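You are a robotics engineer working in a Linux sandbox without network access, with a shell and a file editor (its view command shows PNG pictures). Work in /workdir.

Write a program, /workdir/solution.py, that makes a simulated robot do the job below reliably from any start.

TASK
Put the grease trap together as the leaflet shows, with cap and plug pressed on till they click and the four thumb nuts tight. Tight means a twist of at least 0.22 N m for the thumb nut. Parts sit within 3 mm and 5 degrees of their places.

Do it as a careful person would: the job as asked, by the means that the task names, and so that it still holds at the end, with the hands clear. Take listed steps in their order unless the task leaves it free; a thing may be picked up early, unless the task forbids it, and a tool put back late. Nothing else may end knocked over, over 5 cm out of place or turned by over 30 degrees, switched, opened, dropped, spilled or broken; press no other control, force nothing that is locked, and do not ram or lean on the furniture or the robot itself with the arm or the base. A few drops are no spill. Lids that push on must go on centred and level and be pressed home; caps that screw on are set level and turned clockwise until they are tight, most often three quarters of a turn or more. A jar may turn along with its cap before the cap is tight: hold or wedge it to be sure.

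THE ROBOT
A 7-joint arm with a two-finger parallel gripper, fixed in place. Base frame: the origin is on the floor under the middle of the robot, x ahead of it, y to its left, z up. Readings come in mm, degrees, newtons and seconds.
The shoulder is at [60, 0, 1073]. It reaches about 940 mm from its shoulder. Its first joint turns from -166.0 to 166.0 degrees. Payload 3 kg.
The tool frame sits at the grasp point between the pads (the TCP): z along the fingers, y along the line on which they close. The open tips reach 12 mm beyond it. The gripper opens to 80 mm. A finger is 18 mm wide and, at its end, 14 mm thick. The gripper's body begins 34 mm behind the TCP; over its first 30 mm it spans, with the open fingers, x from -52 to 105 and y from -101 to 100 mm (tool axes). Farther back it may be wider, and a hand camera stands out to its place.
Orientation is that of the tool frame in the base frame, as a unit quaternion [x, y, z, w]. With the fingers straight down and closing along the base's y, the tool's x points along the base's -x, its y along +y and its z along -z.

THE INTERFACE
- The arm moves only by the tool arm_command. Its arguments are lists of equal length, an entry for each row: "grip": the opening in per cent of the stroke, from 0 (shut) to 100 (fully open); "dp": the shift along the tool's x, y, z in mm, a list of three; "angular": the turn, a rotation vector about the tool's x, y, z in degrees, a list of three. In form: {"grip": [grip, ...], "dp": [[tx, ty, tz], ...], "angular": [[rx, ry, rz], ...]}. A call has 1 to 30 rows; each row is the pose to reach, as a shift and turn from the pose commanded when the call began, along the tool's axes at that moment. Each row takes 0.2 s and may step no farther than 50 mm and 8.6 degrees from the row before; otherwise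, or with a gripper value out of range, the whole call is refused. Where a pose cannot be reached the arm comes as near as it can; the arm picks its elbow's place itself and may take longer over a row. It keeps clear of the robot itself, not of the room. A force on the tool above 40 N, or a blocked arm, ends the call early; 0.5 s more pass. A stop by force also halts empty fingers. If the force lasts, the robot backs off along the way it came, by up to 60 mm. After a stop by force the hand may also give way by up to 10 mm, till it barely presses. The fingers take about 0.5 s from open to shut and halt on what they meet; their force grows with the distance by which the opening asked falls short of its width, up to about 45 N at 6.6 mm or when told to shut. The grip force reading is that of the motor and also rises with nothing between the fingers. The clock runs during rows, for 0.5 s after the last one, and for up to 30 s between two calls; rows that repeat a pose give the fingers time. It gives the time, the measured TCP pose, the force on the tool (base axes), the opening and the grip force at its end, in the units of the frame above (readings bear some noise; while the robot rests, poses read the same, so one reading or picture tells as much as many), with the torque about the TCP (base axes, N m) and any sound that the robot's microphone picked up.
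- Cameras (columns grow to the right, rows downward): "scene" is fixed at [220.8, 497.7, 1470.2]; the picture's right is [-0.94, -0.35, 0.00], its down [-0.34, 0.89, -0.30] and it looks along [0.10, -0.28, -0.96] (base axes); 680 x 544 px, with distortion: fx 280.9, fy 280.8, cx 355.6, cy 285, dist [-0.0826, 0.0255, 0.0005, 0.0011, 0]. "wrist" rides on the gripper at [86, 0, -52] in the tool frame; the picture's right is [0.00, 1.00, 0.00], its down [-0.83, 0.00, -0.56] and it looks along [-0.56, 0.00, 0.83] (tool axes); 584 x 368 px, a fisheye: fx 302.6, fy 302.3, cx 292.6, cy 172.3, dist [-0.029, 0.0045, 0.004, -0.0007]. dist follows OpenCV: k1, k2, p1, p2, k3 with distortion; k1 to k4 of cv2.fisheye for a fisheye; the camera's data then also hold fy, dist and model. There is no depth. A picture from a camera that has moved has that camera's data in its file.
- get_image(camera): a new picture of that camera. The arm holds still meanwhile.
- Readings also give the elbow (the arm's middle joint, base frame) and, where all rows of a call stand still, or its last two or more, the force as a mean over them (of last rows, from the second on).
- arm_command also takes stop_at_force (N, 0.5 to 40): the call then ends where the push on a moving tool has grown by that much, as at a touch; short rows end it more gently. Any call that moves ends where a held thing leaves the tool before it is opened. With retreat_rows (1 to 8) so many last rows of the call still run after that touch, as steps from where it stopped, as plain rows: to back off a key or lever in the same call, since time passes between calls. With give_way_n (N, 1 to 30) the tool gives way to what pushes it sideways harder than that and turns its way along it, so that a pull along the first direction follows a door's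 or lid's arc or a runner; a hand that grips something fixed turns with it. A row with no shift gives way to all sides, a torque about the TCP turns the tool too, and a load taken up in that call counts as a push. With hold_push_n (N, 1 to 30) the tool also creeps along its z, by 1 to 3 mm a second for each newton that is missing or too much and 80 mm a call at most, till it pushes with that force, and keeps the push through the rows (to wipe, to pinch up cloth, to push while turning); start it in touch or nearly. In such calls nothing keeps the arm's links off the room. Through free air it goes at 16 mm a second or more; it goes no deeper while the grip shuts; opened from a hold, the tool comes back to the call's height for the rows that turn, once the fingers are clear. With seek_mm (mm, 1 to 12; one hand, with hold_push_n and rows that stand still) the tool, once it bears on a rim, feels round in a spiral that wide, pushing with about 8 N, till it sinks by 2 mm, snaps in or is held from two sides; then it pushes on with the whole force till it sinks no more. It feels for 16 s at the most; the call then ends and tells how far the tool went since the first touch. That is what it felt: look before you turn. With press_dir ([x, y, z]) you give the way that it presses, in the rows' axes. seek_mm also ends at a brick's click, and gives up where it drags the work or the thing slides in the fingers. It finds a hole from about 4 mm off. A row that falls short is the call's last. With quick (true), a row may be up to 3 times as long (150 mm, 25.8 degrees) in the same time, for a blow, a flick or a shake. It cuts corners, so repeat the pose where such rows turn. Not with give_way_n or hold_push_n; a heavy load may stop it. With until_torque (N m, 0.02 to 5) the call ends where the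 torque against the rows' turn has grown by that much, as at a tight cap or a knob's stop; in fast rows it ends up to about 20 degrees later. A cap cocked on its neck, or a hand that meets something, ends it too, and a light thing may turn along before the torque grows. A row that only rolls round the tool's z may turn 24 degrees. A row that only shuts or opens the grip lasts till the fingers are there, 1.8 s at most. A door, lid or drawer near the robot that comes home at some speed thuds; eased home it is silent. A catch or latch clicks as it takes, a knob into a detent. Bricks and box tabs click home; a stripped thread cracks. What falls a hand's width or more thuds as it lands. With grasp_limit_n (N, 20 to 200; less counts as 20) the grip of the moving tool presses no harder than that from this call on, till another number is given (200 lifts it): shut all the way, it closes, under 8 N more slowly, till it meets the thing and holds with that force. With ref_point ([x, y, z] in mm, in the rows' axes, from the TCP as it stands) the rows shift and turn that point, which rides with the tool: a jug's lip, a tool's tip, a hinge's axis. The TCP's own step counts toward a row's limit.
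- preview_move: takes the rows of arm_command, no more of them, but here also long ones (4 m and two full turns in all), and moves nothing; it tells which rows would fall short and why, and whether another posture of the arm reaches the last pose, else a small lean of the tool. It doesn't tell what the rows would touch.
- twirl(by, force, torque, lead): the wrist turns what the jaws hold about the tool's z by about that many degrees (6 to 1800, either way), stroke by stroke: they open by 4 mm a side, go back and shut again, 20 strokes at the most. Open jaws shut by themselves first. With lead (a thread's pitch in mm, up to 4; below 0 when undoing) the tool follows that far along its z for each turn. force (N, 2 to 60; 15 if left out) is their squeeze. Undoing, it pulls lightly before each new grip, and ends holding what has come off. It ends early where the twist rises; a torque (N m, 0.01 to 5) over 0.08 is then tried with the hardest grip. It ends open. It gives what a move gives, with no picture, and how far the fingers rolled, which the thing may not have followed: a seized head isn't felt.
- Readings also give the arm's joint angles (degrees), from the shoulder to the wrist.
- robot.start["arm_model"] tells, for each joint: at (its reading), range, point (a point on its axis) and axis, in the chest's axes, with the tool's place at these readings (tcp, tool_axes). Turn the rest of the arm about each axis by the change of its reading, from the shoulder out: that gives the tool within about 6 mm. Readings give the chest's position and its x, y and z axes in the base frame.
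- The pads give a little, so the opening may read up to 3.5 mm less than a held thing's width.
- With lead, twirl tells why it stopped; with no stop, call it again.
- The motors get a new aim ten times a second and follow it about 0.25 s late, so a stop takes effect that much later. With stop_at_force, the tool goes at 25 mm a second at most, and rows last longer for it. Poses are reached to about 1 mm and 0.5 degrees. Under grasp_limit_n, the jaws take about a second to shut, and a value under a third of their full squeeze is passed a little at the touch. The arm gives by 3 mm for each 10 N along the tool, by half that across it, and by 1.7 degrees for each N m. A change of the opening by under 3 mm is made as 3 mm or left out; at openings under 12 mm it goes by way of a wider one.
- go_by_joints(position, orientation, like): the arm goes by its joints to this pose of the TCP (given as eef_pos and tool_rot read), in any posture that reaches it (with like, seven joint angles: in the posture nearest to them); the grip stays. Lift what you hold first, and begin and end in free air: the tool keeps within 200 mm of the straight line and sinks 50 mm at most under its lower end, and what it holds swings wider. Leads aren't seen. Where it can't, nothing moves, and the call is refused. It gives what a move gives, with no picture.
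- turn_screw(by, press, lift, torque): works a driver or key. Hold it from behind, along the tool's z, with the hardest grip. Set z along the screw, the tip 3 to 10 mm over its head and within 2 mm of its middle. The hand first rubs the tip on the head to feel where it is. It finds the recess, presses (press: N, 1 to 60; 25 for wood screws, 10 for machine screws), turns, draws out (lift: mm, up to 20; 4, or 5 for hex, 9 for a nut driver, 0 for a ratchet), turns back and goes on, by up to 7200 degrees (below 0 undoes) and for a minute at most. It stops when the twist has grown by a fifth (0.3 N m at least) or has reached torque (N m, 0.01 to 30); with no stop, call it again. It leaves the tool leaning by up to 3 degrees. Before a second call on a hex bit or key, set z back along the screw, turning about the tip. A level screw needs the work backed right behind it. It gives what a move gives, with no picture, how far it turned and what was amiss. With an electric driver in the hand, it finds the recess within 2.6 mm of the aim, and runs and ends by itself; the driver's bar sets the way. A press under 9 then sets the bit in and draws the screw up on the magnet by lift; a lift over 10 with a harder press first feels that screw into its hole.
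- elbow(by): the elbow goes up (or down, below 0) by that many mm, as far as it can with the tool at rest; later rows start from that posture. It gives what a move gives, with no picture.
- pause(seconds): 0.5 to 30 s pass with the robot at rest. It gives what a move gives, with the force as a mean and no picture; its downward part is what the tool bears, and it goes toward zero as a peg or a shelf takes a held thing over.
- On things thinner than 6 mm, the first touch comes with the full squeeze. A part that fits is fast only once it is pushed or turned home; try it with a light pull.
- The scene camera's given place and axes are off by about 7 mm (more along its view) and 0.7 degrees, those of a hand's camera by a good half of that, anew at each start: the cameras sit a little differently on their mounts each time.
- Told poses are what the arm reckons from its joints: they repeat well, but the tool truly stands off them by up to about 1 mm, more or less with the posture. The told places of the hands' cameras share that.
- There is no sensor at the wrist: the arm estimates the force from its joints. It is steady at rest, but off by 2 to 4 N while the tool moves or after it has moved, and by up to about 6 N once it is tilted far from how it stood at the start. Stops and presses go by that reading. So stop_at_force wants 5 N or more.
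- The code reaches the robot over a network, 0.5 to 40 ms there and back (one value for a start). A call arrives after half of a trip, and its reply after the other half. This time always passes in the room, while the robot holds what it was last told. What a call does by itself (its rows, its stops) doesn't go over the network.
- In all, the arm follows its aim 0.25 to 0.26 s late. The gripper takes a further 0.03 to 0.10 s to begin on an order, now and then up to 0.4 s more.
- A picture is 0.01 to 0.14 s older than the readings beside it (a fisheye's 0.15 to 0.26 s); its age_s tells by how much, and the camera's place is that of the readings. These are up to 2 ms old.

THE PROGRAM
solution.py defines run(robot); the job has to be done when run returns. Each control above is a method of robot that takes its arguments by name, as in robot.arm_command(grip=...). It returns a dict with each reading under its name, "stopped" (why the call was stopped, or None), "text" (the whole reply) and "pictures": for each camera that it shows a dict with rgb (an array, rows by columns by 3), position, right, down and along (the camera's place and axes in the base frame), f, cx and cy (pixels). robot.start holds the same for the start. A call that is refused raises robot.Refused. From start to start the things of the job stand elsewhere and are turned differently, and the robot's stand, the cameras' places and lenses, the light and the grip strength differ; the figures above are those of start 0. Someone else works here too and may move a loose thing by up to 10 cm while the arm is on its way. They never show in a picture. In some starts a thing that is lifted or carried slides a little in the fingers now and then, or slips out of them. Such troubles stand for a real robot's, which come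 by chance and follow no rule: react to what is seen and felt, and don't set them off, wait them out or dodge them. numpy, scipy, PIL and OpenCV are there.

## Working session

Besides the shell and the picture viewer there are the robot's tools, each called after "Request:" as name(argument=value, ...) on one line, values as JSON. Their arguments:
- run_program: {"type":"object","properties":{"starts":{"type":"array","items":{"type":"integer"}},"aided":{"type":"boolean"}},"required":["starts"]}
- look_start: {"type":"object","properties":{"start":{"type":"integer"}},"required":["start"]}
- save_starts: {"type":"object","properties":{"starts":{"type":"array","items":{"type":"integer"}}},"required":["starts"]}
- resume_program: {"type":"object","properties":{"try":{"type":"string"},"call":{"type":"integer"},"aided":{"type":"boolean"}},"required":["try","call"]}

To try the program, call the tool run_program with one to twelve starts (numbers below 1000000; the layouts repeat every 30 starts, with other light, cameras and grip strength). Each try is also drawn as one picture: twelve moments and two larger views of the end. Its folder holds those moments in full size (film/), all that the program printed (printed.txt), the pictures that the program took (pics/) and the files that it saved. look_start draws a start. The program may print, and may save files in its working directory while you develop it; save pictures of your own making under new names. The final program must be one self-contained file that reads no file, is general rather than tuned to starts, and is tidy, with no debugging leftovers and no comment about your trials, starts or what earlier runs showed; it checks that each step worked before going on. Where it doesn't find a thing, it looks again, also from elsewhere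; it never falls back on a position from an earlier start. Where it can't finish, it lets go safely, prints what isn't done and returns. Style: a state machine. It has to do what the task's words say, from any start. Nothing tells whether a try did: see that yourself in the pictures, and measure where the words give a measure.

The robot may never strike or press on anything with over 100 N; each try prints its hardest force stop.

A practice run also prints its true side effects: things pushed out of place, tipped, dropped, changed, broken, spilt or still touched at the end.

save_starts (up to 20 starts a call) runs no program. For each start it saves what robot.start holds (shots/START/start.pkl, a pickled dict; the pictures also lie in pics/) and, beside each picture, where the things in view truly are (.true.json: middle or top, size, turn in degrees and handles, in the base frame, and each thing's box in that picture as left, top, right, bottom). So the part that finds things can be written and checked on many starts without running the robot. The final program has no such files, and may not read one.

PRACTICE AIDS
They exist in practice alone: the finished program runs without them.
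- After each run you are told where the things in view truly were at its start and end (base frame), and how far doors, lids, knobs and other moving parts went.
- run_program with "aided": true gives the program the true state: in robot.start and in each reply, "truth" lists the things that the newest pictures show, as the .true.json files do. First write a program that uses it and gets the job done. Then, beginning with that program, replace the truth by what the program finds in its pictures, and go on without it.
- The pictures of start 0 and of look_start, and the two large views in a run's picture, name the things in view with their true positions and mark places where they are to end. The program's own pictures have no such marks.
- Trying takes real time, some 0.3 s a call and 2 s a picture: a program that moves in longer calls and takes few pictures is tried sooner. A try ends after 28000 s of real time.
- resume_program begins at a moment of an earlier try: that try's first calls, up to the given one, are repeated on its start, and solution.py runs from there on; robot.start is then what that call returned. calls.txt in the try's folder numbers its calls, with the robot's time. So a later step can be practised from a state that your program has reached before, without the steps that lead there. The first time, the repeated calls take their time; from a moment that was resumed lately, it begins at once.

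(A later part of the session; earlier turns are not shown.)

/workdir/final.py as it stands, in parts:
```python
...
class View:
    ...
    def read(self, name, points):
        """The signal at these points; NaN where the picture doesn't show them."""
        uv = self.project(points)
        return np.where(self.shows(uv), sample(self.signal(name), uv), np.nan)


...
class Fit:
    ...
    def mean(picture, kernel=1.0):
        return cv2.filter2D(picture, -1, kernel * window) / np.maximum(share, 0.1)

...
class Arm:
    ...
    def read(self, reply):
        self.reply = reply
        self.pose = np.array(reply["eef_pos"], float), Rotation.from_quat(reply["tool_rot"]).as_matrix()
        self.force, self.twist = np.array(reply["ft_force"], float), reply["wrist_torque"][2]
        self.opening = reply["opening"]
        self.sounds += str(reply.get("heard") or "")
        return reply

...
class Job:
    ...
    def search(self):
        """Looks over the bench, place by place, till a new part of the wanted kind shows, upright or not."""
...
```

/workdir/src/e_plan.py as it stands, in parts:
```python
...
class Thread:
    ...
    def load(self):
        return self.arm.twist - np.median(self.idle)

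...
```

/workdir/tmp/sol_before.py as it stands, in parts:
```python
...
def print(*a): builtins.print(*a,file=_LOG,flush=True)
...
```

```bash
cd /workdir && sed -n 420,900p src/f_job.py
```

```text
            self.travel(hover)
        self.arm.line(hover, 4)
        return self.tow if self.step.tows else self.insert

    def washer_step(self):
        return next(step for step in self.bench.done if step.kind is WASHER and step.seat[:2] == self.step.seat[:2])

    def step_back(self):
        """The washer has left the nut's stud: puts the nut down, to fit the washer again first."""
        self.stand_on_bench()
        self.attempt("keep its washer on the stud", 3)
        self.steps.insert(0, self.washer_step())
        self.bench.done.remove(self.step)
        return self.retake

    def tow(self):
        """Feels the pipe down over the washer, and draws that along."""
        arm, washer, start = self.arm, self.step.tows, self.hand(0.0)
        route = plan_towing(self.bench, washer, start, self.held)
        arm.line(shifted(start, UP * 14), 12, stop_at_force=10)
        for offset in [0 * UP] + [yawed(angle + 18 * r)[:, 0] * r for r in (1.8, 3.4) for angle in range(0, 360, 60)]:
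            arm.along([shifted(start, offset + UP * 11), shifted(start, offset - UP)], 2, stop_at_force=6)
            if self.over_seat() < 2.5:
                arm.along([shifted(pose, offset) for pose in route], 8, stop_at_force=12)
                washer.pose = standing(*compose(arm.pose, self.held)[0][:2])
                break
            arm.line(shifted(arm.aim, UP * 5), 3)
        self.rise(30)
        self.steps.pop(0)
        self.yaws = None
        return self.gather

    def seated(self):
        """Whether the held part is down; a plate that has slid in the fingers gets there sooner than expected."""
        play = 22.0 if self.kind in PLATES else {NUT: 1.6, CAP: 3.0, PLUG: 3.0}.get(self.kind, 5.0)
        return self.over_seat() < self.step.early + play

    def push_down(self, force):
        if not self.seated():
            self.arm.line(shifted(self.arm.aim, UP * (self.step.early - 4 - self.over_seat())), 3, stop_at_force=force)

    def funnel(self):
        """A plate that has pivoted in the fingers goes in aslant; as it is turned back, the walls set it straight."""
        hover, low = self.step.hover, self.over_seat() - 6
        slant = min((35, -35, 27, -27, 19, -19), key=lambda angle: strain(self.hand(low, angle)) - abs(angle))

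        def aslant(share, over):
            return drawn_in(shifted(self.hand(over, slant * share), 8 * share * self.bench.trap[1][:, 0]))

        self.arm.along([aslant(0, hover), aslant(1, hover)], 10)
        if self.arm.along([aslant(1, low)], 2.5, stop_at_force=7) not in (None, SHORT):
            return False
        way = map(aslant, np.linspace(1, 0, 24), np.linspace(low, max(low + 2, 138), 24))
        return self.arm.along(list(way), 4, until_torque=0.9) in (None, SHORT)

    def insert(self):
        step, arm = self.step, self.arm
        arm.along([self.hand(step.hover - 10), self.hand(step.early - 4)], 3, stop_at_force=8)
        touch, in_guides = self.over_seat(), IN_GUIDES
        if self.kind in PLATES and touch > in_guides and self.funnel():
            in_guides = max(in_guides, touch - 22)
        self.push_down(8)
        if self.kind not in PLATES and not self.seated():
            arm.send([arm.aim] * 5, hold_push_n=8, seek_mm=4, press_dir=(-UP @ arm.aim[1]).tolist())
            self.push_down(6)
        elif not self.seated() and self.over_seat() < in_guides:
            arm.grip(self.kind.width + JAW_PLAY)    # a plate that is askew in its guides comes straight when let go
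            arm.grip(0.0)
            self.push_down(8)
        if self.kind is NUT:
            return self.screw if 4.5 < self.over_seat() < 11.5 else self.draw_out
        if not self.seated():
            return self.draw_out
        return self.settle if self.kind is WASHER else self.release

    def settle(self):
        """Feels for the ten corners of a washer's rim; turns one to 45 degrees on the lid, where it lies firmly."""
        arm, washer = self.arm, shifted(compose(self.arm.pose, self.held), UP * 0.5)
        angles, widths = np.array([13.5, 4.5, -4.5, -13.5]), []

        def swing(angle):
            return arm.line(drawn_in(compose(spun(washer, angle), inverse(self.held))), stop_at_force=12)

        swing(0.0)
        for angle in angles:
            arm.grip(WASHER.width + JAW_PLAY)
            if swing(angle):
                return self.release
            arm.grip(0.0)
            widths.append(arm.opening)
        phase = np.angle((widths - np.mean(widths)) @ np.exp(10j * np.radians(angles)), deg=True)
        corner = bearing(washer[1][:, 1] @ self.bench.trap[1]) + phase / 10
        swing(angles[-1] + wrap(45 - corner, 0, 18))
        return self.release

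    def draw_out(self):
        self.rise(self.step.hover - self.over_seat())
        count = self.attempt("seat it", 6)
        if self.kind is LID or (self.kind not in PLATES and count % 2 == 0):
            return self.set_down
        self.locate_trap()
        return self.bring

    def release(self):
        self.let_go()
        self.rise(30)
        return self.press if self.kind in PRESSED else self.check

    def press(self):
        """Pushes the part home with the finger tips, harder each time; a cap or a plug has to click."""
        arm, gap = self.arm, 14.0 if self.kind is PIPE else 0.0
        home = plan_press(self.step, self.bench, gap)
        above = drawn_in(shifted(home, UP * (self.step.early + 10)))
        pushes = (lambda: arm.along([shifted(home, -UP * 14)], 1.2, stop_at_force=30),
                  lambda: arm.send([arm.aim] * 15, hold_push_n=30),
                  lambda: arm.send([shifted(home, -UP * 18)] * 2))
        arm.gap = gap
        self.travel(above)
        for push in pushes:
            arm.along([shifted(home, UP * (self.step.early + 3))], 4, stop_at_force=10)
            push()
            down = arm.pose[0][2] - home[0][2] < 2.5
            arm.line(above, 8)
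            if down and (self.kind is PIPE or "snap" in arm.sounds or "click" in arm.sounds):
                return self.check
        return self.retake

    def check(self):
        """Looks whether the part is in its place. Each nut that goes on calls for a second round over all of them."""
        step, bench = self.step, self.bench
        if not self.in_place(step):
            self.attempt("see it in its place", 8)
            return self.check if step.thread else self.retake
        self.steps.pop(0)
        bench.done.append(step)
        if step.thread:
            step.thread.offset = np.clip(step.thread.foot - step.target(bench.trap)[0], -2.5, 2.5)
            self.steps += [other for other in bench.done if other.thread and other not in self.steps]
        return self.go_on

    def go_on(self):
        for thing in self.bench.things:
            thing.visits = 0
        if not self.steps:
            return self.finish
        if self.step.thread:
            return self.tighten
        return self.gather if self.kind is PIPE else self.find

    # ---- states: the nuts

    def screw(self):
        """Runs the nut down its stud, and turns it tight."""
        step, (place, axes) = self.step, self.step.target(self.bench.trap)
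        step.thread, step.grasp = Thread(self.arm, self.held, bearing(axes[:, 0]) + self.yaws, place[2]), self.grasp
        return self.release if step.thread.run_down() and step.thread.turn_tight() else self.unscrew

    def grip_nut(self):
        """Takes hold again of a nut on its stud; False if it isn't to be seen there, or the jaws don't get round it."""
        arm, nut = self.arm, self.step.thread
        self.attempt("turn it", 12)
        if not self.in_place(self.step):
            return False
        arm.gap = NUT.width + JAW_PLAY
        nut.foot, nut.angle = at_height(self.step.target(self.bench.trap)[0] + nut.offset, nut.foot[2]), nut.first
        self.travel(drawn_in(shifted(nut.hand(nut.first), UP * 30)))
        if not arm.line(nut.hand(nut.first), 4, stop_at_force=10):
            arm.grip(0.0)
        return abs(arm.opening - NUT.width) < 5

    def tighten(self):
        """The second round: later nuts may have drawn the lid down from under the earlier ones."""
        tight = self.grip_nut() and self.step.thread.turn_tight()
        self.let_go()
        self.rise(30)
        return self.inspect if tight else self.tighten

    def inspect(self):
        """Looks under a tight nut from three sides: a washer that has been thrown up hides the foot of its hub."""
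        for variant in range(3):
            view = self.look_at(self.step.target(self.bench.trap)[0], variant, 980.0, 80.0)
            self.track_trap(view)
            fit = Fit([view], hub_edges, self.step.target(self.bench.trap), (1.5, 1.5, 1, 0, 0, 0), (4, 2.5))
            if fit.shown > 0.8 and fit.support < 0.58:
                self.attempt("get its washer to lie under it", 3)
                return self.unscrew
        self.steps.pop(0)
        return self.go_on

    def unscrew(self):
        """Takes a nut off its stud again, so that it can be set on afresh."""
        step, nut = self.step, self.step.thread
        if not self.held and not self.grip_nut():
            self.let_go()
            self.rise(30)
            return self.unscrew
        if not nut.undo():
            self.let_go()
            raise Stuck("a nut doesn't come off its stud")
        self.held, self.grasp, self.arm.least_opening, step.thread = nut.held, step.grasp, NUT.width / 2, None
        self.bench.done = [other for other in self.bench.done if other is not step]
        return self.draw_out

    # ---- states: the end

    def finish(self):
        self.clear_hand()
        print("The grease trap is together.")

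    def clear_hand(self):
        self.rise(max(1080 - self.arm.aim[0][2], 0.0))

    def give_up(self, trouble):
        with suppress(Stuck, Slipped, self.robot.Refused):
            if self.held:
                self.stand_on_bench()
        self.arm.grip(min(self.arm.opening + JAW_PLAY, STROKE))
        self.clear_hand()
        left = [("tighten and check the " if step.thread else "fit the ") + step.kind.name
                for step in self.steps if not step.tows]
        print(f"Not finished: {trouble}. Still to do: {', '.join(left) or 'everything'}.")


def run(robot):
    Job(robot).run()
```

```bash
cd /workdir && cat src/d_arm.py && sed -n 1,110p src/e_plan.py
```

```text
# ---------------------------------------------------------------- the arm

SHOULDER = np.array([60.0, 0.0, 1073.0])
FINGERS_DOWN = np.diag([-1.0, 1.0, -1.0])
UPPER_ARM, FOREARM = 326.6, 392.8
WRIST_BACK, WRIST_SIDE = 207.0, 88.0    # from the TCP to the point where the wrist joints cross
WRIST_NEAR, WRIST_FAR = 215.0, 716.5    # how far from the shoulder that point can be
SPIN_RANGE = (-113.0, 203.0)            # the hand's heading, counted from straight outwards
STROKE = 80.0
SHORT = "out of reach"                  # what a reply says of a row that fell short


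def hand_axes(heading, pitch=0.0, roll=0.0):
    """Fingers down, the camera looking towards heading; pitch swings the tips that way, roll to its left."""
    return yawed(heading) @ turn([roll, 0, 0]) @ turn([0, -pitch, 0]) @ FINGERS_DOWN


def azimuth(p):
    return bearing(p - SHOULDER)


def wrist_distance(pose):
    back = pose[0] - WRIST_BACK * pose[1][:, 2] - SHOULDER
    along = back @ pose[1][:, 2]
    return float(np.hypot(along, np.sqrt(max(back @ back - along ** 2, 0.0)) - WRIST_SIDE))


def to_polar(pose):
    """A pose as azimuth, radius, height, spin and lean, in which a straight line is a good way to go."""
    angle = azimuth(pose[0])
    axes = yawed(-angle) @ pose[1] @ FINGERS_DOWN
    hinge = np.cross(UP, axes[:, 2])
    size = np.linalg.norm(hinge)
    lean = hinge * np.degrees(np.arctan2(size, axes[2, 2])) / max(size, 1e-9)
    spin = wrap(bearing((turn(-lean) @ axes)[:, 0]), -135.0)
    return np.array([angle, apart(pose[0], SHOULDER), pose[0][2], spin, lean[0], lean[1]])


def from_polar(c):
    p = at_height(SHOULDER, c[2]) + yawed(c[0])[:, 0] * c[1]
    return p, yawed(c[0]) @ turn([c[4], c[5], 0.0]) @ yawed(c[3]) @ FINGERS_DOWN


def in_reach(pose):
    """The nearer the wrist, the steeper the forearm, and the less the fingers can lean outwards."""
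    distance, (spin, _, inwards) = wrist_distance(pose), to_polar(pose)[3:]
    return (WRIST_NEAR <= distance <= WRIST_FAR and SPIN_RANGE[0] <= spin <= SPIN_RANGE[1]
            and inwards >= 10 - distance / 8)


def drawn_in(pose, limit=WRIST_FAR):
    """The pose, brought just as much nearer to the robot as the arm's length asks for."""
    for _ in range(6):
        excess = wrist_distance(pose) - limit
        if excess <= 0:
            break
        pose = shifted(pose, -yawed(azimuth(pose[0]))[:, 0] * (excess + 0.05))
    return pose


def in_steps(way, step, step_angle):
    """Poses along way(0..1), easing in and out, no farther apart than the steps."""
    for count in range(1, 400):
        share = np.arange(count + 1) / count
        if count > 3:
            share = 0.4 * share + 0.3 * (1 - np.cos(np.pi * share))
        poses = [way(s) for s in share]
        if all(np.linalg.norm(b[0] - a[0]) <= step and angle_between(a, b) <= step_angle
               for a, b in zip(poses, poses[1:])):
            break
    return poses[1:]


def straight(a, b, step=40.0, step_angle=8.0):
    swing = rotvec(a[1].T @ b[1])
    return in_steps(lambda s: (a[0] + (b[0] - a[0]) * s, a[1] @ turn(swing * s)), step, step_angle)


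def round_the_robot(a, b, step=45.0):
    first, last = to_polar(a), to_polar(b)
    return in_steps(lambda s: drawn_in(from_polar(first + (last - first) * s)) if 0 < s < 1 else (b if s else a),
                    step, 8.2)


class Slipped(Exception):
    """What the jaws held has left them."""


class Arm:
    """Sends poses in the base frame as rows, and keeps track of the pose that is commanded."""

    def __init__(self, robot):
        self.robot = robot
        self.sounds = ""             # what the microphone has picked up
        self.gap = STROKE
        self.least_opening = 0.0     # shut jaws that read less have lost what they held
        self.read(robot.start)
        self.aim = self.pose

    def read(self, reply):
        self.reply = reply
        self.pose = np.array(reply["eef_pos"], float), Rotation.from_quat(reply["tool_rot"]).as_matrix()
        self.force, self.twist = np.array(reply["ft_force"], float), reply["wrist_torque"][2]
        self.opening = reply["opening"]
        self.sounds += str(reply.get("heard") or "")
        return reply

    def send(self, poses, **options):
        """Goes through the poses; tells why it didn't get to the last one, or None."""
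        poses = straight(self.aim, poses[0], 48.0, 25.0 if options.get("quick") else 8.4) + poses[1:]
        for first in range(0, len(poses), 30):
            rows = poses[first:first + 30]
            origin, axes = self.aim
            reply = self.read(self.robot.arm_command(
                grip=[100.0 * self.gap / STROKE] * len(rows),
                dp=[(axes.T @ (p - origin)).tolist() for p, _ in rows],
                angular=[rotvec(axes.T @ r).tolist() for _, r in rows], **options))
            stopped = reply["stopped"] or (SHORT if SHORT in reply["text"] else None)
            self.aim = self.pose if stopped or "hold_push_n" in options else rows[-1]
            empty = self.opening < self.least_opening or "left the tool" in str(stopped)
            if self.least_opening and not self.gap and empty:
                raise Slipped
            if stopped:
                return stopped
        return None

    def straighten(self, height):
        """Brings an elbow that has wandered off to a side back over the arm's line, at a height; tells if it did."""
        joints = self.reply["joint angles"]
        if abs(joints[2]) < 20:
            return False
        self.line(drawn_in(shifted(self.aim, UP * max(height - self.aim[0][2], 0.0))))
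        angle, _, _, spin, _, _ = to_polar(self.aim)
        like = [angle, joints[1] * np.cos(np.radians(joints[2])), 0.0, joints[3], 0.0, joints[5], -spin]
        try:
            self.read(self.robot.go_by_joints(position=self.aim[0].tolist(), like=like,
                                              orientation=Rotation.from_matrix(self.aim[1]).as_quat().tolist()))
        except self.robot.Refused:
            self.aim = self.pose
        return True

    def line(self, pose, step=40.0, **options):
        return self.send(straight(self.aim, pose, step), **options)

    def along(self, poses, step, **options):
        """Goes through the poses in rows no longer than the step."""
        rows = []
        for a, b in zip([self.aim] + poses, poses):
            swing = rotvec(a[1].T @ b[1])
            count = int(max(np.linalg.norm(b[0] - a[0]) / step, np.linalg.norm(swing) / 8.0)) + 1
            rows += [(a[0] + (b[0] - a[0]) * k / count, a[1] @ turn(swing * k / count)) for k in range(1, count + 1)]
        return self.send(rows + rows[-1:], **options)

    def grip(self, gap):
        self.gap = gap
        self.send([self.aim])

    def travel(self, pose, height, step=45.0):
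        """Up to the height, round the robot, and down to the pose."""
        lift = drawn_in(shifted(self.aim, UP * max(height - self.aim[0][2], 0.0)))
        above = drawn_in(shifted(pose, UP * max(height - pose[0][2], 0.0)))
        poses = []
        for a, b, way in ((self.aim, lift, straight), (lift, above, round_the_robot), (above, pose, straight)):
            if np.linalg.norm(a[0] - b[0]) > 0.2 or not np.allclose(a[1], b[1], atol=2e-3):
                poses += way(a, b, step)
        stopped = self.send(poses + [pose] * 2)
        if np.linalg.norm(self.aim[0] - self.pose[0]) > 1.2 or angle_between(self.aim, self.pose) > 0.8:
            self.aim = self.pose    # an earlier stop has left the commanded pose in doubt; in free air it is this one
        return stopped

# ---------------------------------------------------------------- the leaflet


@dataclass(eq=False)
class Step:
    kind: Kind
    seat: tuple              # where the part's foot belongs, in the trap's frame
    yaw: float = 0.0
    early: float = 0.0       # how far over its seat the part may stand before it is pressed or screwed home
    lean: float = 0.0        # how far it may be tilted on its way in
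    tows: object = None      # the washer, if the pipe only serves to tow one
    thread: object = None    # how far a nut has been run down, once it is on its stud
    grasp: object = None     # how that nut was taken

    @property
    def hover(self):
        """How far over its seat the part is clear of the whole trap."""
        return STUD_Z + 19 - self.seat[2]

    def target(self, trap, yaw=0.0):
        return compose(trap, (np.array(self.seat, float), yawed(self.yaw + yaw)))


def leaflet(trap):
    """The steps in their order. The studs go crosswise, the farthest first, while there is most choice of parts."""
    studs = np.array(sorted(STUDS, key=lambda stud: -apart(carry(trap, (*stud, 0)), SHOULDER)))[[0, 3, 1, 2]]
    return [Step(SCREEN, (-46.3, 0, FLOOR_Z), 90),
            Step(WEIR, (6.2, 0, FLOOR_Z), 90),
            Step(SCUM, (57.8, 0, FLOOR_Z), 90),
            Step(BASKET, (-92.7, 0, LEDGE_Z), 90, lean=6.0),
            Step(PIPE, (SOCKET[0], 0, FLOOR_Z), early=20.0),
            Step(CAP, (SOCKET[0], 0, 117.5), early=3.0),
            Step(LID, (0, 0, LID_Z)),
            Step(PLUG, (PLUG_X, 0, 151.3), early=1.2),
            *[Step(WASHER, (*stud, 157.0)) for stud in studs],
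            *[Step(NUT, (*stud, 166.0), early=7.3) for stud in studs]]


# ---------------------------------------------------------------- where the loose things are


SURE = 0.35                  # the belief at which a thing counts as found
WORK_AREA = 750.0            # what is farther from the trap doesn't belong to the job


@dataclass(eq=False)
class Thing:
    kind: Kind
    pose: tuple
    belief: float = 0.0      # grows with each sighting, fades when it should have been seen
    distance: float = 1e4    # from the camera when its pose was measured
    visits: int = 0
    failed: list = field(default_factory=list)    # the hand's poses in grasps that came to nothing

    @property
    def middle(self):
        return middle_of(self.kind, self.pose)

    @property
    def fallen(self):
        return tilt(self.pose) > FALLEN

    @property
    def level(self):
        """The height of what it rests on."""
        return (ON_LID if self.middle[2] > ON_LID else TABLE) if self.fallen else self.pose[0][2]

    def covers(self, points, margin=1.0):
        return np.all(np.abs(carry(inverse(self.pose), points)[..., :2]) < self.kind.extent[1, :2] + margin, axis=-1)

    def confirm(self, views, astray):
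        """Measures its pose from several sides, upright unless it is astray; False if the pictures don't show it."""
        kind = self.kind
        fit = fit_part(kind, views, standing(*self.middle[:2], z=self.level) if self.fallen else self.pose, 6.0)
        if astray and kind.tilts and fit.support < 0.9:
            lying = fit_fallen(kind, views, self.middle, bearing(self.pose[1][:, 2]), self.level)
            fit = lying if lying.support > max(fit.support + 0.05, 0.55) else fit
            leaning = fit_part(kind, views, fit.pose, 3.0, 4.0, 12.0, (7, 5, 4, 2.5))
            sunk = carry(leaning.pose, kind.body)[:, 2].min() < self.level - 4
            fit = leaning if leaning.support > max(fit.support + 0.15, 0.75) and not sunk else fit
        if astray and kind.period and (fit.support < 0.7 or tilt(self.pose) > 0.1):
            leaning = fit_askew(kind, views, self.pose)
            fit = leaning if tilt(leaning.pose) < FALLEN and leaning.support > fit.support + 0.05 else fit
        self.visits += 1
        if fit.support < 0.5 or fit.shown < 0.3:
            self.belief *= 0.2
            return False
        self.pose, self.belief, self.distance = fit.pose, 1.5, 400.0
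        return True


@dataclass
class Bench:
    trap: tuple = None
    things: list = field(default_factory=list)
    done: list = field(default_factory=list)      # the steps whose parts are fitted
    astray: set = field(default_factory=set)      # the kinds that may have fallen over, or onto the lid
    vacant: list = field(default_factory=list)    # things as they stood before they were taken
    last_foot: np.ndarray = None                  # where the foot was of the part that left the hand last

    def wanted(self, kind):
        return kind.count - sum(step.kind is kind for step in self.done)

    def ranked(self, kind):
        return sorted((thing for thing in self.things if thing.kind is kind), key=lambda thing: -thing.belief)

    def found(self, kind):
        return [thing for thing in self.ranked(kind)[:self.wanted(kind)] if thing.belief > SURE]
```

```bash
cd /workdir && cat dev/dlog.py && cat dev/ev.sh && sed -n 440,572p src/e_plan.py
```

```text
# ---- development logging
import pickle,time,sys as _sys,traceback,builtins
np.set_printoptions(precision=1,suppress=True,linewidth=200)
_LOG=open('log.txt','w')
def print(*a): builtins.print(*a,file=_LOG,flush=True)
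_KN=('time_s','eef_pos','tool_rot','ft_force','wrist_torque','opening','grasp_force','joint angles','elbow','chest position','chest axes','mean force','stops so far',"joints allow a turn about the tool's z of")
_G=dict(n=0,calls=0,state='',job=None)
_TEST={}
_read=Arm.read
def _read2(self,o):
    r=_read(self,o); _G['calls']+=1
    ex=[l[:150] for l in o['text'].split('\n') if l.split(':')[0] not in _KN and 'as much as was asked' not in l and not l.startswith('truth')]
    if ex: print('      >>',o['time_s'],self.pose[0],np.array(o['ft_force']),'open',o['opening'],ex)
    return r
Arm.read=_read2
def _look(self):
    o=self.robot.get_image(camera='wrist'); pic=o['pictures']['wrist']; a=self.arm; _G['n']+=1; _G['calls']+=1
    name=f"v{_G['n']:03d}_{_G['state']}"; P=dict(pic); P['rgb']=cv2.imencode('.png',pic['rgb'])[1]
    pickle.dump(dict(pic=P,p=a.pose[0],quat=a.reply['tool_rot'],opening=a.opening,truth=o.get('truth'),mount=self.mount,trap=self.bench.trap,held=self.held,kind=self.kind.name if self.steps else None,seat=self.step.seat if self.steps else None,
        things=[(t.kind.name,t.pose,t.belief) for t in self.bench.things],vacant=[(t.kind.name,t.pose,t.belief) for t in self.bench.vacant],done=len(self.bench.done),astray=[k.name for k in self.bench.astray]),open(name+'.pkl','wb'))
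    print('    look',name,a.pose[0],'spin %.0f'%to_polar(a.pose)[3],'err',a.pose[0]-a.aim[0],'q3',a.reply['joint angles'][2])
    if o.get('truth') and self.held:
        T=[t for t in o['truth'] if self.kind.name.split()[-1] in t['name'] and np.linalg.norm(np.array(t['centre'])-a.pose[0])<100]
        for t in T: print('      truth held',carry(inverse(compose(a.pose,self.held)),t['centre']),t['tilt'],t['name'])
    if o.get('truth') and self.steps and (self.kind in self.bench.astray or _G['state']=='gather') and not _G['state'] in ('search','bring'):
        for t in o['truth']:
            if ('washer' if _G['state']=='gather' else self.kind.name.split()[-1]) in t['name']: print('      truth',t['name'],t['centre'],'tilt',t['tilt'],'local',carry(inverse(self.bench.trap),t['centre']))
    return View(pic,a.pose[0],a.opening,self.mount)
Job.look=_look
_fit=Fit.__init__
def _fit2(self,*a,**k):
    _fit(self,*a,**k); f=_sys._getframe(1); who=f.f_code.co_name
    if who in ('track_trap','measure_held','calibrate','inspect'): print('      fit',who,self.change[:6],'sup %.2f shown %.2f'%(self.support,self.shown),*([self.change[6:].round(2).tolist()] if self.mount is not None else []))
    elif who=='support_in': print('      view sup %.2f'%self.support)
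Fit.__init__=_fit2
def _wrapfit(fn):
    def g(*a,**k):
        r=fn(*a,**k); who=_sys._getframe(1).f_code.co_name
        if who not in ('sightings','<genexpr>'): print('     ',fn.__name__,who,r.pose[0],'tilt %.0f'%tilt(r.pose),r.change[:6],'sup %.2f shown %.2f'%(r.support,r.shown))
        return r
    return g
fit_part=_wrapfit(fit_part); fit_fallen=_wrapfit(fit_fallen)
_note=Bench.note
def _note2(self,view):
    old={id(t):t.belief for t in self.things}; _note(self,view)
    print('      noted',*[f'{t.kind.name.split()[0][:4]}({t.pose[0][0]:.0f},{t.pose[0][1]:.0f}{"F"*t.fallen}{"L"*int(t.level>850)}){t.belief:.2f}' for t in self.things if t.belief!=old.get(id(t)) and max(t.belief,old.get(id(t),0))>.15])
Bench.note=_note2
_swing=Thread.swing
def _swing2(self,angle,step,**o):
    r=_swing(self,angle,step,**o); a=self.arm
    print(f'      load {self.load():.2f} turned {self.turned:.0f} step {step:.0f} t {a.reply["time_s"]} F',np.array(a.reply['ft_force']),'open',a.opening,'d',compose(a.pose,self.held)[0]-self.foot,'da %.1f'%wrap(bearing(compose(a.pose,self.held)[1][:,0])-self.angle)); return r
Thread.swing=_swing2
_grip=Arm.grip
def _grip2(self,gap):
    _grip(self,gap)
    if _G['state']=='settle' and not gap: print('      feel',self.opening,'F',self.force,'head %.1f'%bearing(self.pose[1][:,1]),'aim %.1f'%bearing(self.aim[1][:,1]))
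Arm.grip=_grip2
_SUM=[]
class _Rob:
    """practice only: lets go of a carried part at a random row, to try the recoveries"""
    def __init__(s,robot,job): s.r,s.job,s.fuse,s.left=robot,job,None,list(_TEST.get('drops',())); s.rng=np.random.default_rng(int(robot.start['pictures']['wrist']['rgb'].astype(int).sum())+_TEST.get('seed',0))
    def __getattr__(s,k): return getattr(s.r,k)
    def arm_command(s,**k):
        j=s.job; a=j.arm
        if j.steps and j.held and j.kind.name in s.left and _G['state'] in ('take','bring') and not j.step.tows and not k.get('stop_at_force') and not a.gap:
            if s.fuse is None: s.fuse=int(s.rng.integers(3,21))
            n=len(k['dp'])
            if s.fuse<n or _G['state']=='bring':
                i=max(min(s.fuse,n-2),0); s.fuse=None; s.left.remove(j.kind.name); _SUM.append('FORCED:'+j.kind.name)
                m=min(i+4,n); g=100*(j.kind.width+8)/STROKE
                o=s.r.arm_command(grip=[0.0]*i+[g]*(m-i),dp=k['dp'][:m],angular=k['angular'][:m])
                a.read(o); a.aim=a.pose
                a.read(s.r.arm_command(grip=[0.0],dp=[[0,0,0]],angular=[[0,0,0]]))
                raise Slipped
            s.fuse-=n
        return s.r.arm_command(**k)
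def _trim(self):
    if _TEST.get('only') and self.steps and not _G.get('trimmed'):
        _G['trimmed']=1; names=list(_TEST['only']); keep=[]
        for st in self.steps:
            if st.kind.name in names: names.remove(st.kind.name); keep.append(st)
        self.steps=keep
    if _TEST.get('only'): self.steps=[st for st in self.steps if not st.thread]
def _run(self):
    state=self.survey; t0=time.time()
    if _TEST: self.arm.robot=_Rob(self.robot,self)
    while state:
        try:
            _trim(self)
            if _G.get('trimmed') and not self.steps: state=self.finish
            _G['state']=n=state.__name__; a=self.arm
            extra=''
            if n=='approach': g=self.grasp; extra=f"at {g.thing.pose[0]} tilt {tilt(g.thing.pose):.0f} pitch {g.pitch} roll {g.roll} off {g.offset:.0f} slant {g.slant} swerve {g.swerve} aside {g.aside} spin {to_polar(g.pose())[3]:.0f} room {g.room(g.way_out(),self.bench.obstacles(g.thing)):.0f}"
            if n in ('bring','set_down'): extra=f"held {self.held[0]} open {a.opening} F {np.array(a.reply['ft_force'])}"
            if n in ('release','screw','draw_out'): extra=f"over {self.over_seat():.1f} F {np.array(a.reply['ft_force'])} xy {carry(inverse(self.step.target(self.bench.trap)),compose(a.pose,self.held)[0])[:2]}"
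            if n=='check': extra=f'sounds {a.sounds}'
            if n=='lost': extra=f'at {a.pose[0]} local {carry(inverse(self.bench.trap),a.pose[0])}'
            if n in ('set_down','lost','draw_out','back_off','search','retake','step_back','tow','leave') or n=='unscrew' or n=='tighten' and self.tries['turn it',self.step]>1: _SUM.append(n+':'+self.kind.name.split()[0])
            print(f"[{a.reply['time_s']:.0f}s c{_G['calls']} {time.time()-t0:.0f}r] {n} {self.kind.name if self.steps else ''} {extra}")
            state=self.advance(state)
        except Exception as trouble:
            if not isinstance(trouble,Stuck): print(traceback.format_exc())
            self.give_up(trouble); state=None; _SUM.append('STUCK:'+repr(trouble))
            if len(self.steps)>1 and self.kind is not LID and sum('STUCK' in x for x in _SUM)<(6 if _TEST else 3):
                if self.step.tows or self.step.thread: self.steps.pop(0)
                else:
                    for _ in range(2 if self.kind is PIPE else 1): self.bench.done.append(self.steps.pop(0))
                self.held=self.yaws=None; self.arm.least_opening=0; state=self.tighten if self.step.thread else self.find
    builtins.print('SUMMARY',round(time.time()-t0),'r',self.arm.reply['time_s'],'s',' '.join(_SUM),'left',len(self.steps))
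    print('SUMMARY',round(time.time()-t0),'r',self.arm.reply['time_s'],'s',' '.join(_SUM),'left',len(self.steps))
Job.run=_run
_attempt=Job.attempt
def _attempt2(self,what,limit):
    if _TEST.get('quick'): limit={'search for it':1,'find it':9}.get(what,limit)
    return _attempt(self,what,limit)
Job.attempt=_attempt2
#!/bin/sh
# usage: ev.sh run from to : compact log between two call numbers
f=runs/$1/log.txt; [ -f $f ] || f=runs/$1/printed.txt
awk -v a=$2 -v b=$3 '/^\[[0-9]+s c/{split($2,x,"c");c=x[2]+0} c>=a&&c<=b' $f | grep -v "^      load " | cut -c1-${4:-210}


def plan_towing(bench, washer, hand, held):
    """The hand's poses while the pipe draws a washer, in a line or a bow, to a place where it will be easy to take."""
    (start, axes), points = compose(hand, held), bench.obstacles(washer)
    least, best = HOPELESS, [hand]
    for length in range(40, 270, 20):
        for shift in [yawed(azimuth(start) + way)[:, 0] * length for way in range(90, 271, 6)]:
            options = []
            for spin, bow in [(s, b) for s in (0, 20, -20) for b in (0, 0.2, -0.2)]:
                poses = [compose((start + shift * share + np.cross(UP, shift) * bow * np.sin(np.pi * share),
                                  yawed(spin * share) @ axes), inverse(held))
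                         for share in np.linspace(0, 1, length // 15 + 1)]
                cost = length / 40 + 5 * abs(bow) + max(map(strain, poses))
                room = clearance(poses[::-1], PIPE.width, points, PIPE, held) if cost < least else 0.0
                options.append((cost + crowding(room), poses))
            cost, poses = min(options, key=lambda option: option[0])
            if cost < min(least, 25):
                cost += awkwardness(bench, Thing(WASHER, standing(*(start + shift)[:2]), 1.5))
                least, best = (cost, poses) if cost < least else (least, best)
    return best


def plan_press(step, bench, gap):
    """The hand's pose when its finger tips rest on the part and that is home."""
    top = step.target(bench.trap)[0] + UP * step.kind.height
    points = bench.assembly()
    options = []
    for pitch in (0.0, 4.0, 8.0, 12.0):
        for spin in SPINS[::2]:
            axes = hand_axes(azimuth(top) + spin, pitch)
            pose = top - 12 * axes[:, 2] + UP * 9 * np.sin(np.radians(pitch)), axes
            options.append((pitch + strain(pose) + crowding(clearance([pose], gap, points)), pose))
    return min(options, key=lambda option: option[0])[1]


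# ---------------------------------------------------------------- screwing a nut down

THREAD_PITCH = 1.25
LEAST_RUN = 1350.0           # degrees; a nut that binds earlier has jammed on its stud
SNUG_RUN = 2130.0            # it is about to bear on its washer
FULL_RUN = 2450.0            # by then it has to be down
TIGHT = 0.42                 # N m; well over the 0.22 asked for, as the torque is only estimated


class Thread:
    """Turns a held nut down its stud in strokes, between the first and the last of the given angles."""

    def __init__(self, arm, held, angles, seat_height):
        self.arm, self.held, self.seat_height = arm, held, seat_height
        self.first, self.last = angles[0], angles[-1]
        self.foot, self.angle = at_height(compose(arm.pose, held)[0], seat_height + 6.8), self.first
        self.turned = 0.0
        self.offset = np.zeros(3)    # from where the stud is seen to where the arm feels it
        self.idle = [arm.twist]      # torque readings while the nut runs freely

    def hand(self, angle):
        """The hand's pose at an angle about the stud; with the jaws shut it follows the thread."""
        fall = 0.0 if self.arm.gap else (self.angle - angle) * THREAD_PITCH / 360
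        foot = at_height(self.foot, max(self.foot[2] - fall, self.seat_height))
        return compose((foot, yawed(angle)), inverse(self.held))

    def swing(self, angle, step, **options):
        angles = np.linspace(self.angle, angle, int(np.ceil(abs(angle - self.angle) / step)) + 1)[1:]
        stopped = self.arm.send([self.hand(a) for a in (*angles, angle)], quick=step > 8, **options)
        if stopped:
            reached = bearing(compose(self.arm.pose, self.held)[1][:, 0])
            angle += wrap(reached - angle, -60.0 if angle < self.angle else -300.0)
        self.turned += 0.0 if self.arm.gap else self.angle - angle
        self.foot, self.angle = compose(self.hand(angle), self.held)[0], angle
        if not self.arm.gap and np.hypot(*self.arm.force[:2]) > 4:    # yields, or each stroke would push the trap along
            self.foot = self.foot + np.clip(0.1 * at_height(self.arm.force, 0.0), -1.5, 1.5)
        return stopped

    def regrip(self, angle):
        self.arm.grip(NUT.width + JAW_PLAY)
        self.swing(angle, 22.0)
        self.arm.grip(0.0)

    def load(self):
        return self.arm.twist - np.median(self.idle)

    def stroke(self, most, step, torque):
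        """Turns on by so much at most; tells whether the torque has stopped it."""
        if self.angle - self.last < 10:
            self.regrip(self.first)
        return bool(self.swing(max(self.angle - most, self.last), step, until_torque=torque))

    def run_down(self):
        """Turns the nut down to its washer; False if it hasn't taken the thread, or jams on it."""
        while self.turned < SNUG_RUN - 10:
            if self.stroke(SNUG_RUN - self.turned, 15.0 if self.turned else 8.0, 0.6):
                if self.proves_tight():
                    return self.turned > LEAST_RUN
            else:
                self.idle.append(self.arm.twist)
            if compose(self.arm.pose, self.held)[0][2] > self.seat_height + 9.4:
                return False
        return True

    def turn_tight(self):
        """Turns on till the nut proves tight; False if it never does."""
        felt = True
        while not (felt and self.proves_tight()):
            if self.turned > FULL_RUN + 700:
                return False
            felt = self.stroke(140.0, 5.0, 0.5) or self.load() > 0.2 or self.turned > FULL_RUN
        return True

    def proves_tight(self):
        """Turns on in small steps till the torque is surely high enough, or the pads slip on a tight nut."""
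        loads = []
        while len(loads) < 24:
            if self.angle - self.last < (3 if loads else 30):
                self.regrip(self.first)
            self.swing(self.angle - 3, 3.0)
            loads.append(self.load())
            if len(loads) >= 3 and np.mean(loads[-3:]) > TIGHT:
                return True
            if len(loads) == 5 and np.mean(loads) < 0.1:
                return False
        return np.convolve(loads, np.full(6, 1 / 6), "valid").max() > 0.33

    def undo(self):
        """Turns the nut back till a light pull lifts it; False if it stays on its stud."""
        while self.turned > -900:
            if self.first - self.angle < 10:
                self.regrip(self.last)
            self.swing(self.first, 8.0)
            lifted = drawn_in(shifted(self.arm.aim, UP * 9))
            if self.turned < 10 and self.arm.line(lifted, 1.5, stop_at_force=6) in (None, SHORT):
                return True
        return False
```

```bash
cd /workdir && grep -n "insert washer" -A8 runs/061_start255/log.txt | grep -v "feel\|look\|fit" | cut -c1-260 | head -50; echo; grep -h "insert washer" -A4 runs/06[01]_*/log.txt | grep -i "sank\|sunk\|felt\|seek\|went" | cut -c1-330 | head -20
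```

```text
245:[584s c246 663r] insert washer 
246-[588s c247 668r] settle washer 
251-[601s c261 682r] release washer over 0.8 F [ 0.6  0.3 -1.2] xy [ 0.3 -0. ]
252-[604s c264 684r] check washer sounds 
--
273:[641s c280 717r] insert washer 
274-[645s c281 721r] settle washer 
279-[658s c295 735r] release washer over -0.5 F [ 0.7 -0.4 -1.6] xy [-0.4  0.3]
280-[660s c298 738r] check washer sounds 
--
301:[699s c317 772r] insert washer 
302-[703s c318 779r] settle washer 
307-[716s c332 798r] release washer over 0.5 F [0.3 0.3 0.7] xy [-0.6  0.1]
308-[719s c335 800r] check washer sounds 
--
329:[756s c351 836r] insert washer 
330-      >> 763.5 [368.2 561.6 911.4] [ 0.  -0.6  0.9] open 24.7 ['the tool went since the first touch: [-0.6, -0.4, -18.9]', 'heard: thud, thud', 'stopped in row 5: the force on the tool passed its limit at 107 N (the readings are from after the stop); the c
331-[764s c354 857r] settle washer 
336-[776s c368 873r] release washer over -0.5 F [-0.4  0.8  0.3] xy [ 0.1 -0.7]
337-[779s c371 875r] check washer sounds thud, thud

      >> 642.7 [500.7 456.7 910.5] [1.2 1.3 1.1] open 25.1 ['the tool went since the first touch: [0.3, -1.3, -0.5]', 'stopped in row 5: it sank and bears again, or is held from two sides; the commanded pose is now the measured one']
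      >> 704.3 [601.5 577.7 911.3] [ 0.  -1.   2.5] open 24.9 ['the tool went since the first touch: [-0.8, -1.6, -17.2]', 'stopped in row 5: it sank and bears again, or is held from two sides; the commanded pose is now the measured one']
      >> 656.6 [389.  667.3 909.6] [-0.1  0.8  1.4] open 24.0 ['the tool went since the first touch: [0.7, 0.8, -2.7]', 'stopped in row 5: it sank and bears again, or is held from two sides; the commanded pose is now the measured one']
      >> 617.0 [401.2 727.6 911.4] [2.9 1.  3.7] open 24.1 ['the tool went since the first touch: [-1.0, -0.9, -17.2]', 'stopped in row 5: it sank and bears again, or is held from two sides; the commanded pose is now the measured one']
      >> 677.2 [375.7 474.8 910.5] [2.8 0.4 1.7] open 24.8 ['the tool went since the first touch: [-0.5, -1.0, -17.4]', 'stopped in row 5: it sank and bears again, or is held from two sides; the commanded pose is now the measured one']
      >> 792.1 [262.3 589.4 913. ] [2.4 0.2 2. ] open 24.8 ['the tool went since the first touch: [-0.3, -0.6, -17.3]', 'stopped in row 5: it sank and bears again, or is held from two sides; the commanded pose is now the measured one']
      >> 585.1 [371.3 750.4 911.9] [ 0.6 -0.4  0.6] open 24.7 ['the tool went since the first touch: [-0.1, -0.9, -17.6]', 'stopped in row 5: it sank and bears again, or is held from two sides; the commanded pose is now the measured one']
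      >> 648.6 [349.4 497.8 910.3] [-0.3  0.4  0.5] open 24.2 ['the tool went since the first touch: [-0.9, -1.0, -16.8]', 'stopped in row 5: it sank and bears again, or is held from two sides; the commanded pose is now the measured one']
      >> 712.3 [485.6 639.2 910.4] [-0.5 -0.4  0.1] open 25.0 ['the tool went since the first touch: [-1.2, -0.8, -17.2]', 'stopped in row 5: it sank and bears again, or is held from two sides; the commanded pose is now the measured one']
      >> 774.3 [234.6 608.6 912.6] [-0.5 -0.5  0.8] open 24.7 ['the tool went since the first touch: [0.0, -1.5, -17.7]', 'stopped in row 5: it sank and bears again, or is held from two sides; the commanded pose is now the measured one']
      >> 583.3 [804.4 182.5 910.6] [ 0.5 -0.6  0.1] open 24.7 ['the tool went since the first touch: [-0.7, -0.1, -17.3]', 'stopped in row 5: it sank and bears again, or is held from two sides; the commanded pose is now the measured one']
      >> 700.7 [804.1  22.9 910.8] [-1.8 -1.7  0.7] open 24.8 ['the tool went since the first touch: [-1.6, -0.1, -17.6]', 'stopped in row 5: it sank and bears again, or is held from two sides; the commanded pose is now the measured one']
      >> 765.6 [608.  183.  910.6] [-0.7 -1.7 -0.7] open 25.0 ['the tool went since the first touch: [-1.0, -0.1, -17.2]', 'stopped in row 5: it sank and bears again, or is held from two sides; the commanded pose is now the measured one']
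      >> 586.1 [495.7 679.8 911.6] [-0.5  1.   0.4] open 25.0 ['the tool went since the first touch: [-0.4, -1.4, -0.1]', 'stopped in row 5: it sank and bears again, or is held from two sides; the commanded pose is now the measured one']
      >> 758.9 [385.3 565.3 910.6] [0.5 0.3 1.6] open 25.0 ['the tool went since the first touch: [-1.0, -0.6, -17.6]', 'stopped in row 5: it sank and bears again, or is held from two sides; the commanded pose is now the measured one']
      >> 940.0 [365.4 762.8 911. ] [ 0.5 -0.6  0.2] open 24.6 ['the tool went since the first touch: [-0.4, -1.4, -17.3]', 'stopped in row 5: it sank and bears again, or is held from two sides; the commanded pose is now the measured one']
      >> 693.6 [550.6 650.  911.7] [-1.8  1.4  2.1] open 24.1 ['the tool went since the first touch: [-0.4, -1.0, -17.7]', 'stopped in row 5: it sank and bears again, or is held from two sides; the commanded pose is now the measured one']
      >> 1333.4 [536.4 634.1 911.5] [-0.9  0.6  0.7] open 24.1 ['the tool went since the first touch: [-1.8, -2.8, -19.0]', 'stopped in row 5: it sank and bears again, or is held from two sides; the commanded pose is now the measured one']
      >> 1393.0 [555.8 383.5 910.8] [0.7 0.3 1.9] open 24.8 ['the tool went since the first touch: [-0.8, -0.4, -17.9]', 'stopped in row 5: it sank and bears again, or is held from two sides; the commanded pose is now the measured one']
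      >> 1452.6 [671.9 494.1 910.6] [-0.3  1.1 -0.2] open 24.1 ['the tool went since the first touch: [-0.9, -0.8, -18.4]', 'stopped in row 5: it sank and bears again, or is held from two sides; the commanded pose is now the measured one']
```

```bash
cd /workdir && sed -n 300,340p runs/061_start255/log.txt | cut -c1-230; grep -n "seek" runs/061_start255/calls.txt | head -3 | cut -c1-400
```

```text
      fit track_trap [-0.4 -0.4  0.   0.   0.  -0.1] sup 0.84 shown 0.28
[699s c317 772r] insert washer 
[703s c318 779r] settle washer 
      feel 24.3 F [ 1.7 -0.8 -0.2] head 159.6 aim 159.6
      feel 24.3 F [ 0.2 -0.7 -0.4] head 150.6 aim 150.6
      feel 25.1 F [0.1 0.4 0. ] head 141.6 aim 141.6
      feel 25.1 F [ 0.1 -0.3  0. ] head 132.4 aim 132.6
[716s c332 798r] release washer over 0.5 F [0.3 0.3 0.7] xy [-0.6  0.1]
[719s c335 800r] check washer sounds 
    look v069_check [ 599.7  562.2 1009.9] spin 0 err [-0.  -0.2 -0.1] q3 9.9
      fit track_trap [-0.1 -0.1  0.   0.   0.   0.2] sup 0.90 shown 0.47
      fit_part shows_seated [620.1 584.4 896.8] tilt 0 [-0.2 -0.2 -0.2  0.   0.   0. ] sup 0.63 shown 1.00
[720s c337 802r] go_on washer 
[720s c337 802r] find washer 
    look v070_find [ 436.3  327.6 1039.8] spin 0 err [-0.5  0.2 -0.2] q3 10.5
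    look v071_find [ 535.6  320.8 1039.5] spin 97 err [ 0.1  0.3 -0.5] q3 7.7
      noted wash(799,169)0.47
      noted
      fit_part confirm [489.1 373.3 740. ] tilt 0 [-0.5 -0.3  0.   0.   0.   0. ] sup 0.76 shown 1.00
[727s c341 812r] approach washer at [489.1 373.3 740. ] tilt 0 pitch 16 roll 0 off 0 slant 1 swerve 0 aside False spin 10 room 12
    look v072_approach [481.8 364.8 805.4] spin 10 err [-0.1  0.5 -0.3] q3 5.7
      fit_part approach [488.4 372.4 740. ] tilt 0 [-0.7 -0.9  0.   0.   0.   0. ] sup 0.79 shown 1.00
      view sup 0.79
[742s c344 821r] take washer 
[753s c348 831r] bring washer held [ 4.2  0.  14.9] open 24.3 F [-0.5  0.3  0.1]
    look v073_bring [367.9 562.3 950.5] spin 10 err [-0.4  0.4  0. ] q3 17.4
      truth held [1.6 0.4 4. ] 1 nylon washer
      fit measure_held [2.1 0.1 0.  0.  0.  0. ] sup 0.75 shown 0.62
      fit track_trap [ 0.1  0.1  0.   0.   0.  -0. ] sup 0.67 shown 0.31
[756s c351 836r] insert washer 
      >> 763.5 [368.2 561.6 911.4] [ 0.  -0.6  0.9] open 24.7 ['the tool went since the first touch: [-0.6, -0.4, -18.9]', 'heard: thud, thud', 'stopped in row 5: the force on the tool passed its limit at 107 N (the readings are f
[764s c354 857r] settle washer 
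      feel 25.1 F [ 1.2  1.1 -0.1] head 174.9 aim 175.0
      feel 24.7 F [ 0.4  2.4 -1.3] head 165.8 aim 166.0
      feel 24.3 F [ 0.   0.9 -1.3] head 157.0 aim 157.0
      feel 24.7 F [ 0.2  0.5 -0.2] head 148.0 aim 148.0
[776s c368 873r] release washer over -0.5 F [-0.4  0.8  0.3] xy [ 0.1 -0.7]
[779s c371 875r] check washer sounds thud, thud
    look v074_check [ 353.5  535.7 1010.1] spin -0 err [-0.5 -0.1  0.1] q3 14.3
      fit track_trap [ 0.6  0.4  0.   0.   0.  -0.5] sup 0.97 shown 0.92
      fit_part shows_seated [369.2 562.8 896. ] tilt 0 [ 0.3 -0.1 -1.   0.   0.   0. ] sup 0.79 shown 1.00
```

```bash
cd /workdir && cat > dev/wstat.py <<'E'
import re,glob,pickle,os,numpy as np
from scipy.spatial.transform import Rotation
rows=[]
num=lambda s:[float(x) for x in re.findall(r'-?\d+\.?\d*',s)]
for d in sorted(glob.glob('runs/05[4-9]_*')+glob.glob('runs/06*_*')):
    f=d+'/log.txt'
    if not os.path.exists(f): continue
    L=open(f).read().split('\n')
    for i,l in enumerate(L):
        if re.search(r'\] bring washer',l):
            blk=[]
            for m in L[i+1:]:
                blk.append(m)
                if re.search(r'\] (release|draw_out|set_down|lost) ',m): break
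            t='\n'.join(blk)
            a=re.search(r'truth held \[(.*?)\]',t); b=re.search(r'fit measure_held \[(.*?)\]',t); c=re.search(r'first touch: \[(.*?)\]',t); v=re.search(r'look (v\d+_bring)',t)
            r=re.search(r'release washer over (\S+) F \[.*?\] xy \[(.*?)\]',t)
            if not(a and b and v and r): continue
            P=pickle.load(open(f'{d}/{v.group(1)}.pkl','rb'))
            R=Rotation.from_quat(P['quat']).as_matrix(); H=R@P['held'][1]
            went=np.array(num(c.group(1))) if c else np.full(3,np.nan)
            rows.append([*num(a.group(1))[:3],*num(b.group(1))[:2],*went,*(H.T@went)[:2],np.degrees(np.arccos(-R[2,2])),float(r.group(1))])
A=np.array(rows); np.set_printoptions(precision=2,suppress=True,linewidth=200)
print(len(A)); print('mean',np.nanmean(A,0)); print('sd',np.nanstd(A,0))
s=A[:,7]<-12
print('caught',s.sum(),'mean',A[s].mean(0),'sd',A[s].std(0)); print('free mean',A[~s][:,:5].mean(0),A[~s][:,:5].std(0))
print('corr truth x, fit x',np.corrcoef(A[:,0],A[:,3])[0,1],'y',np.corrcoef(A[:,1],A[:,4])[0,1])
print('corr went(held) vs truth',np.corrcoef(A[s,8],A[s,0])[0,1],np.corrcoef(A[s,9],A[s,1])[0,1],'vs fit',np.corrcoef(A[s,8],A[s,3])[0,1])
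print('radius',np.percentile(np.hypot(A[s,5],A[s,6]),[10,50,75,90,97,100]))
print('dz of other seeks',np.sort(A[np.isfinite(A[:,7])&~s,7]))
np.save('tmp/wstat.npy',A)
E
python3 dev/wstat.py
```

```text
181
mean [  0.42   0.04   4.59   0.55  -0.09  -0.52  -1.08 -15.    -1.23  -0.06   4.12   0.28]
sd [0.59 0.44 0.36 0.79 0.39 0.54 0.78 6.   0.71 0.58 5.62 0.53]
caught 52 mean [  0.55  -0.05   4.46   0.9   -0.06  -0.57  -1.13 -17.56  -1.31  -0.03   5.84   0.31] sd [0.67 0.44 0.35 0.94 0.33 0.54 0.8  0.66 0.69 0.62 6.5  0.42]
free mean [ 0.37  0.08  4.64  0.41 -0.11] [0.54 0.44 0.35 0.66 0.41]
corr truth x, fit x 0.278013063433489 y -0.16531487294878142
corr went(held) vs truth -0.2033826344462957 -0.19800356026158691 vs fit -0.07483960381316691
radius [0.71 1.33 1.54 2.68 3.16 3.35]
dz of other seeks [-10.4  -2.7  -1.9  -0.5  -0.4  -0.3  -0.2  -0.2  -0.1   0. ]
```

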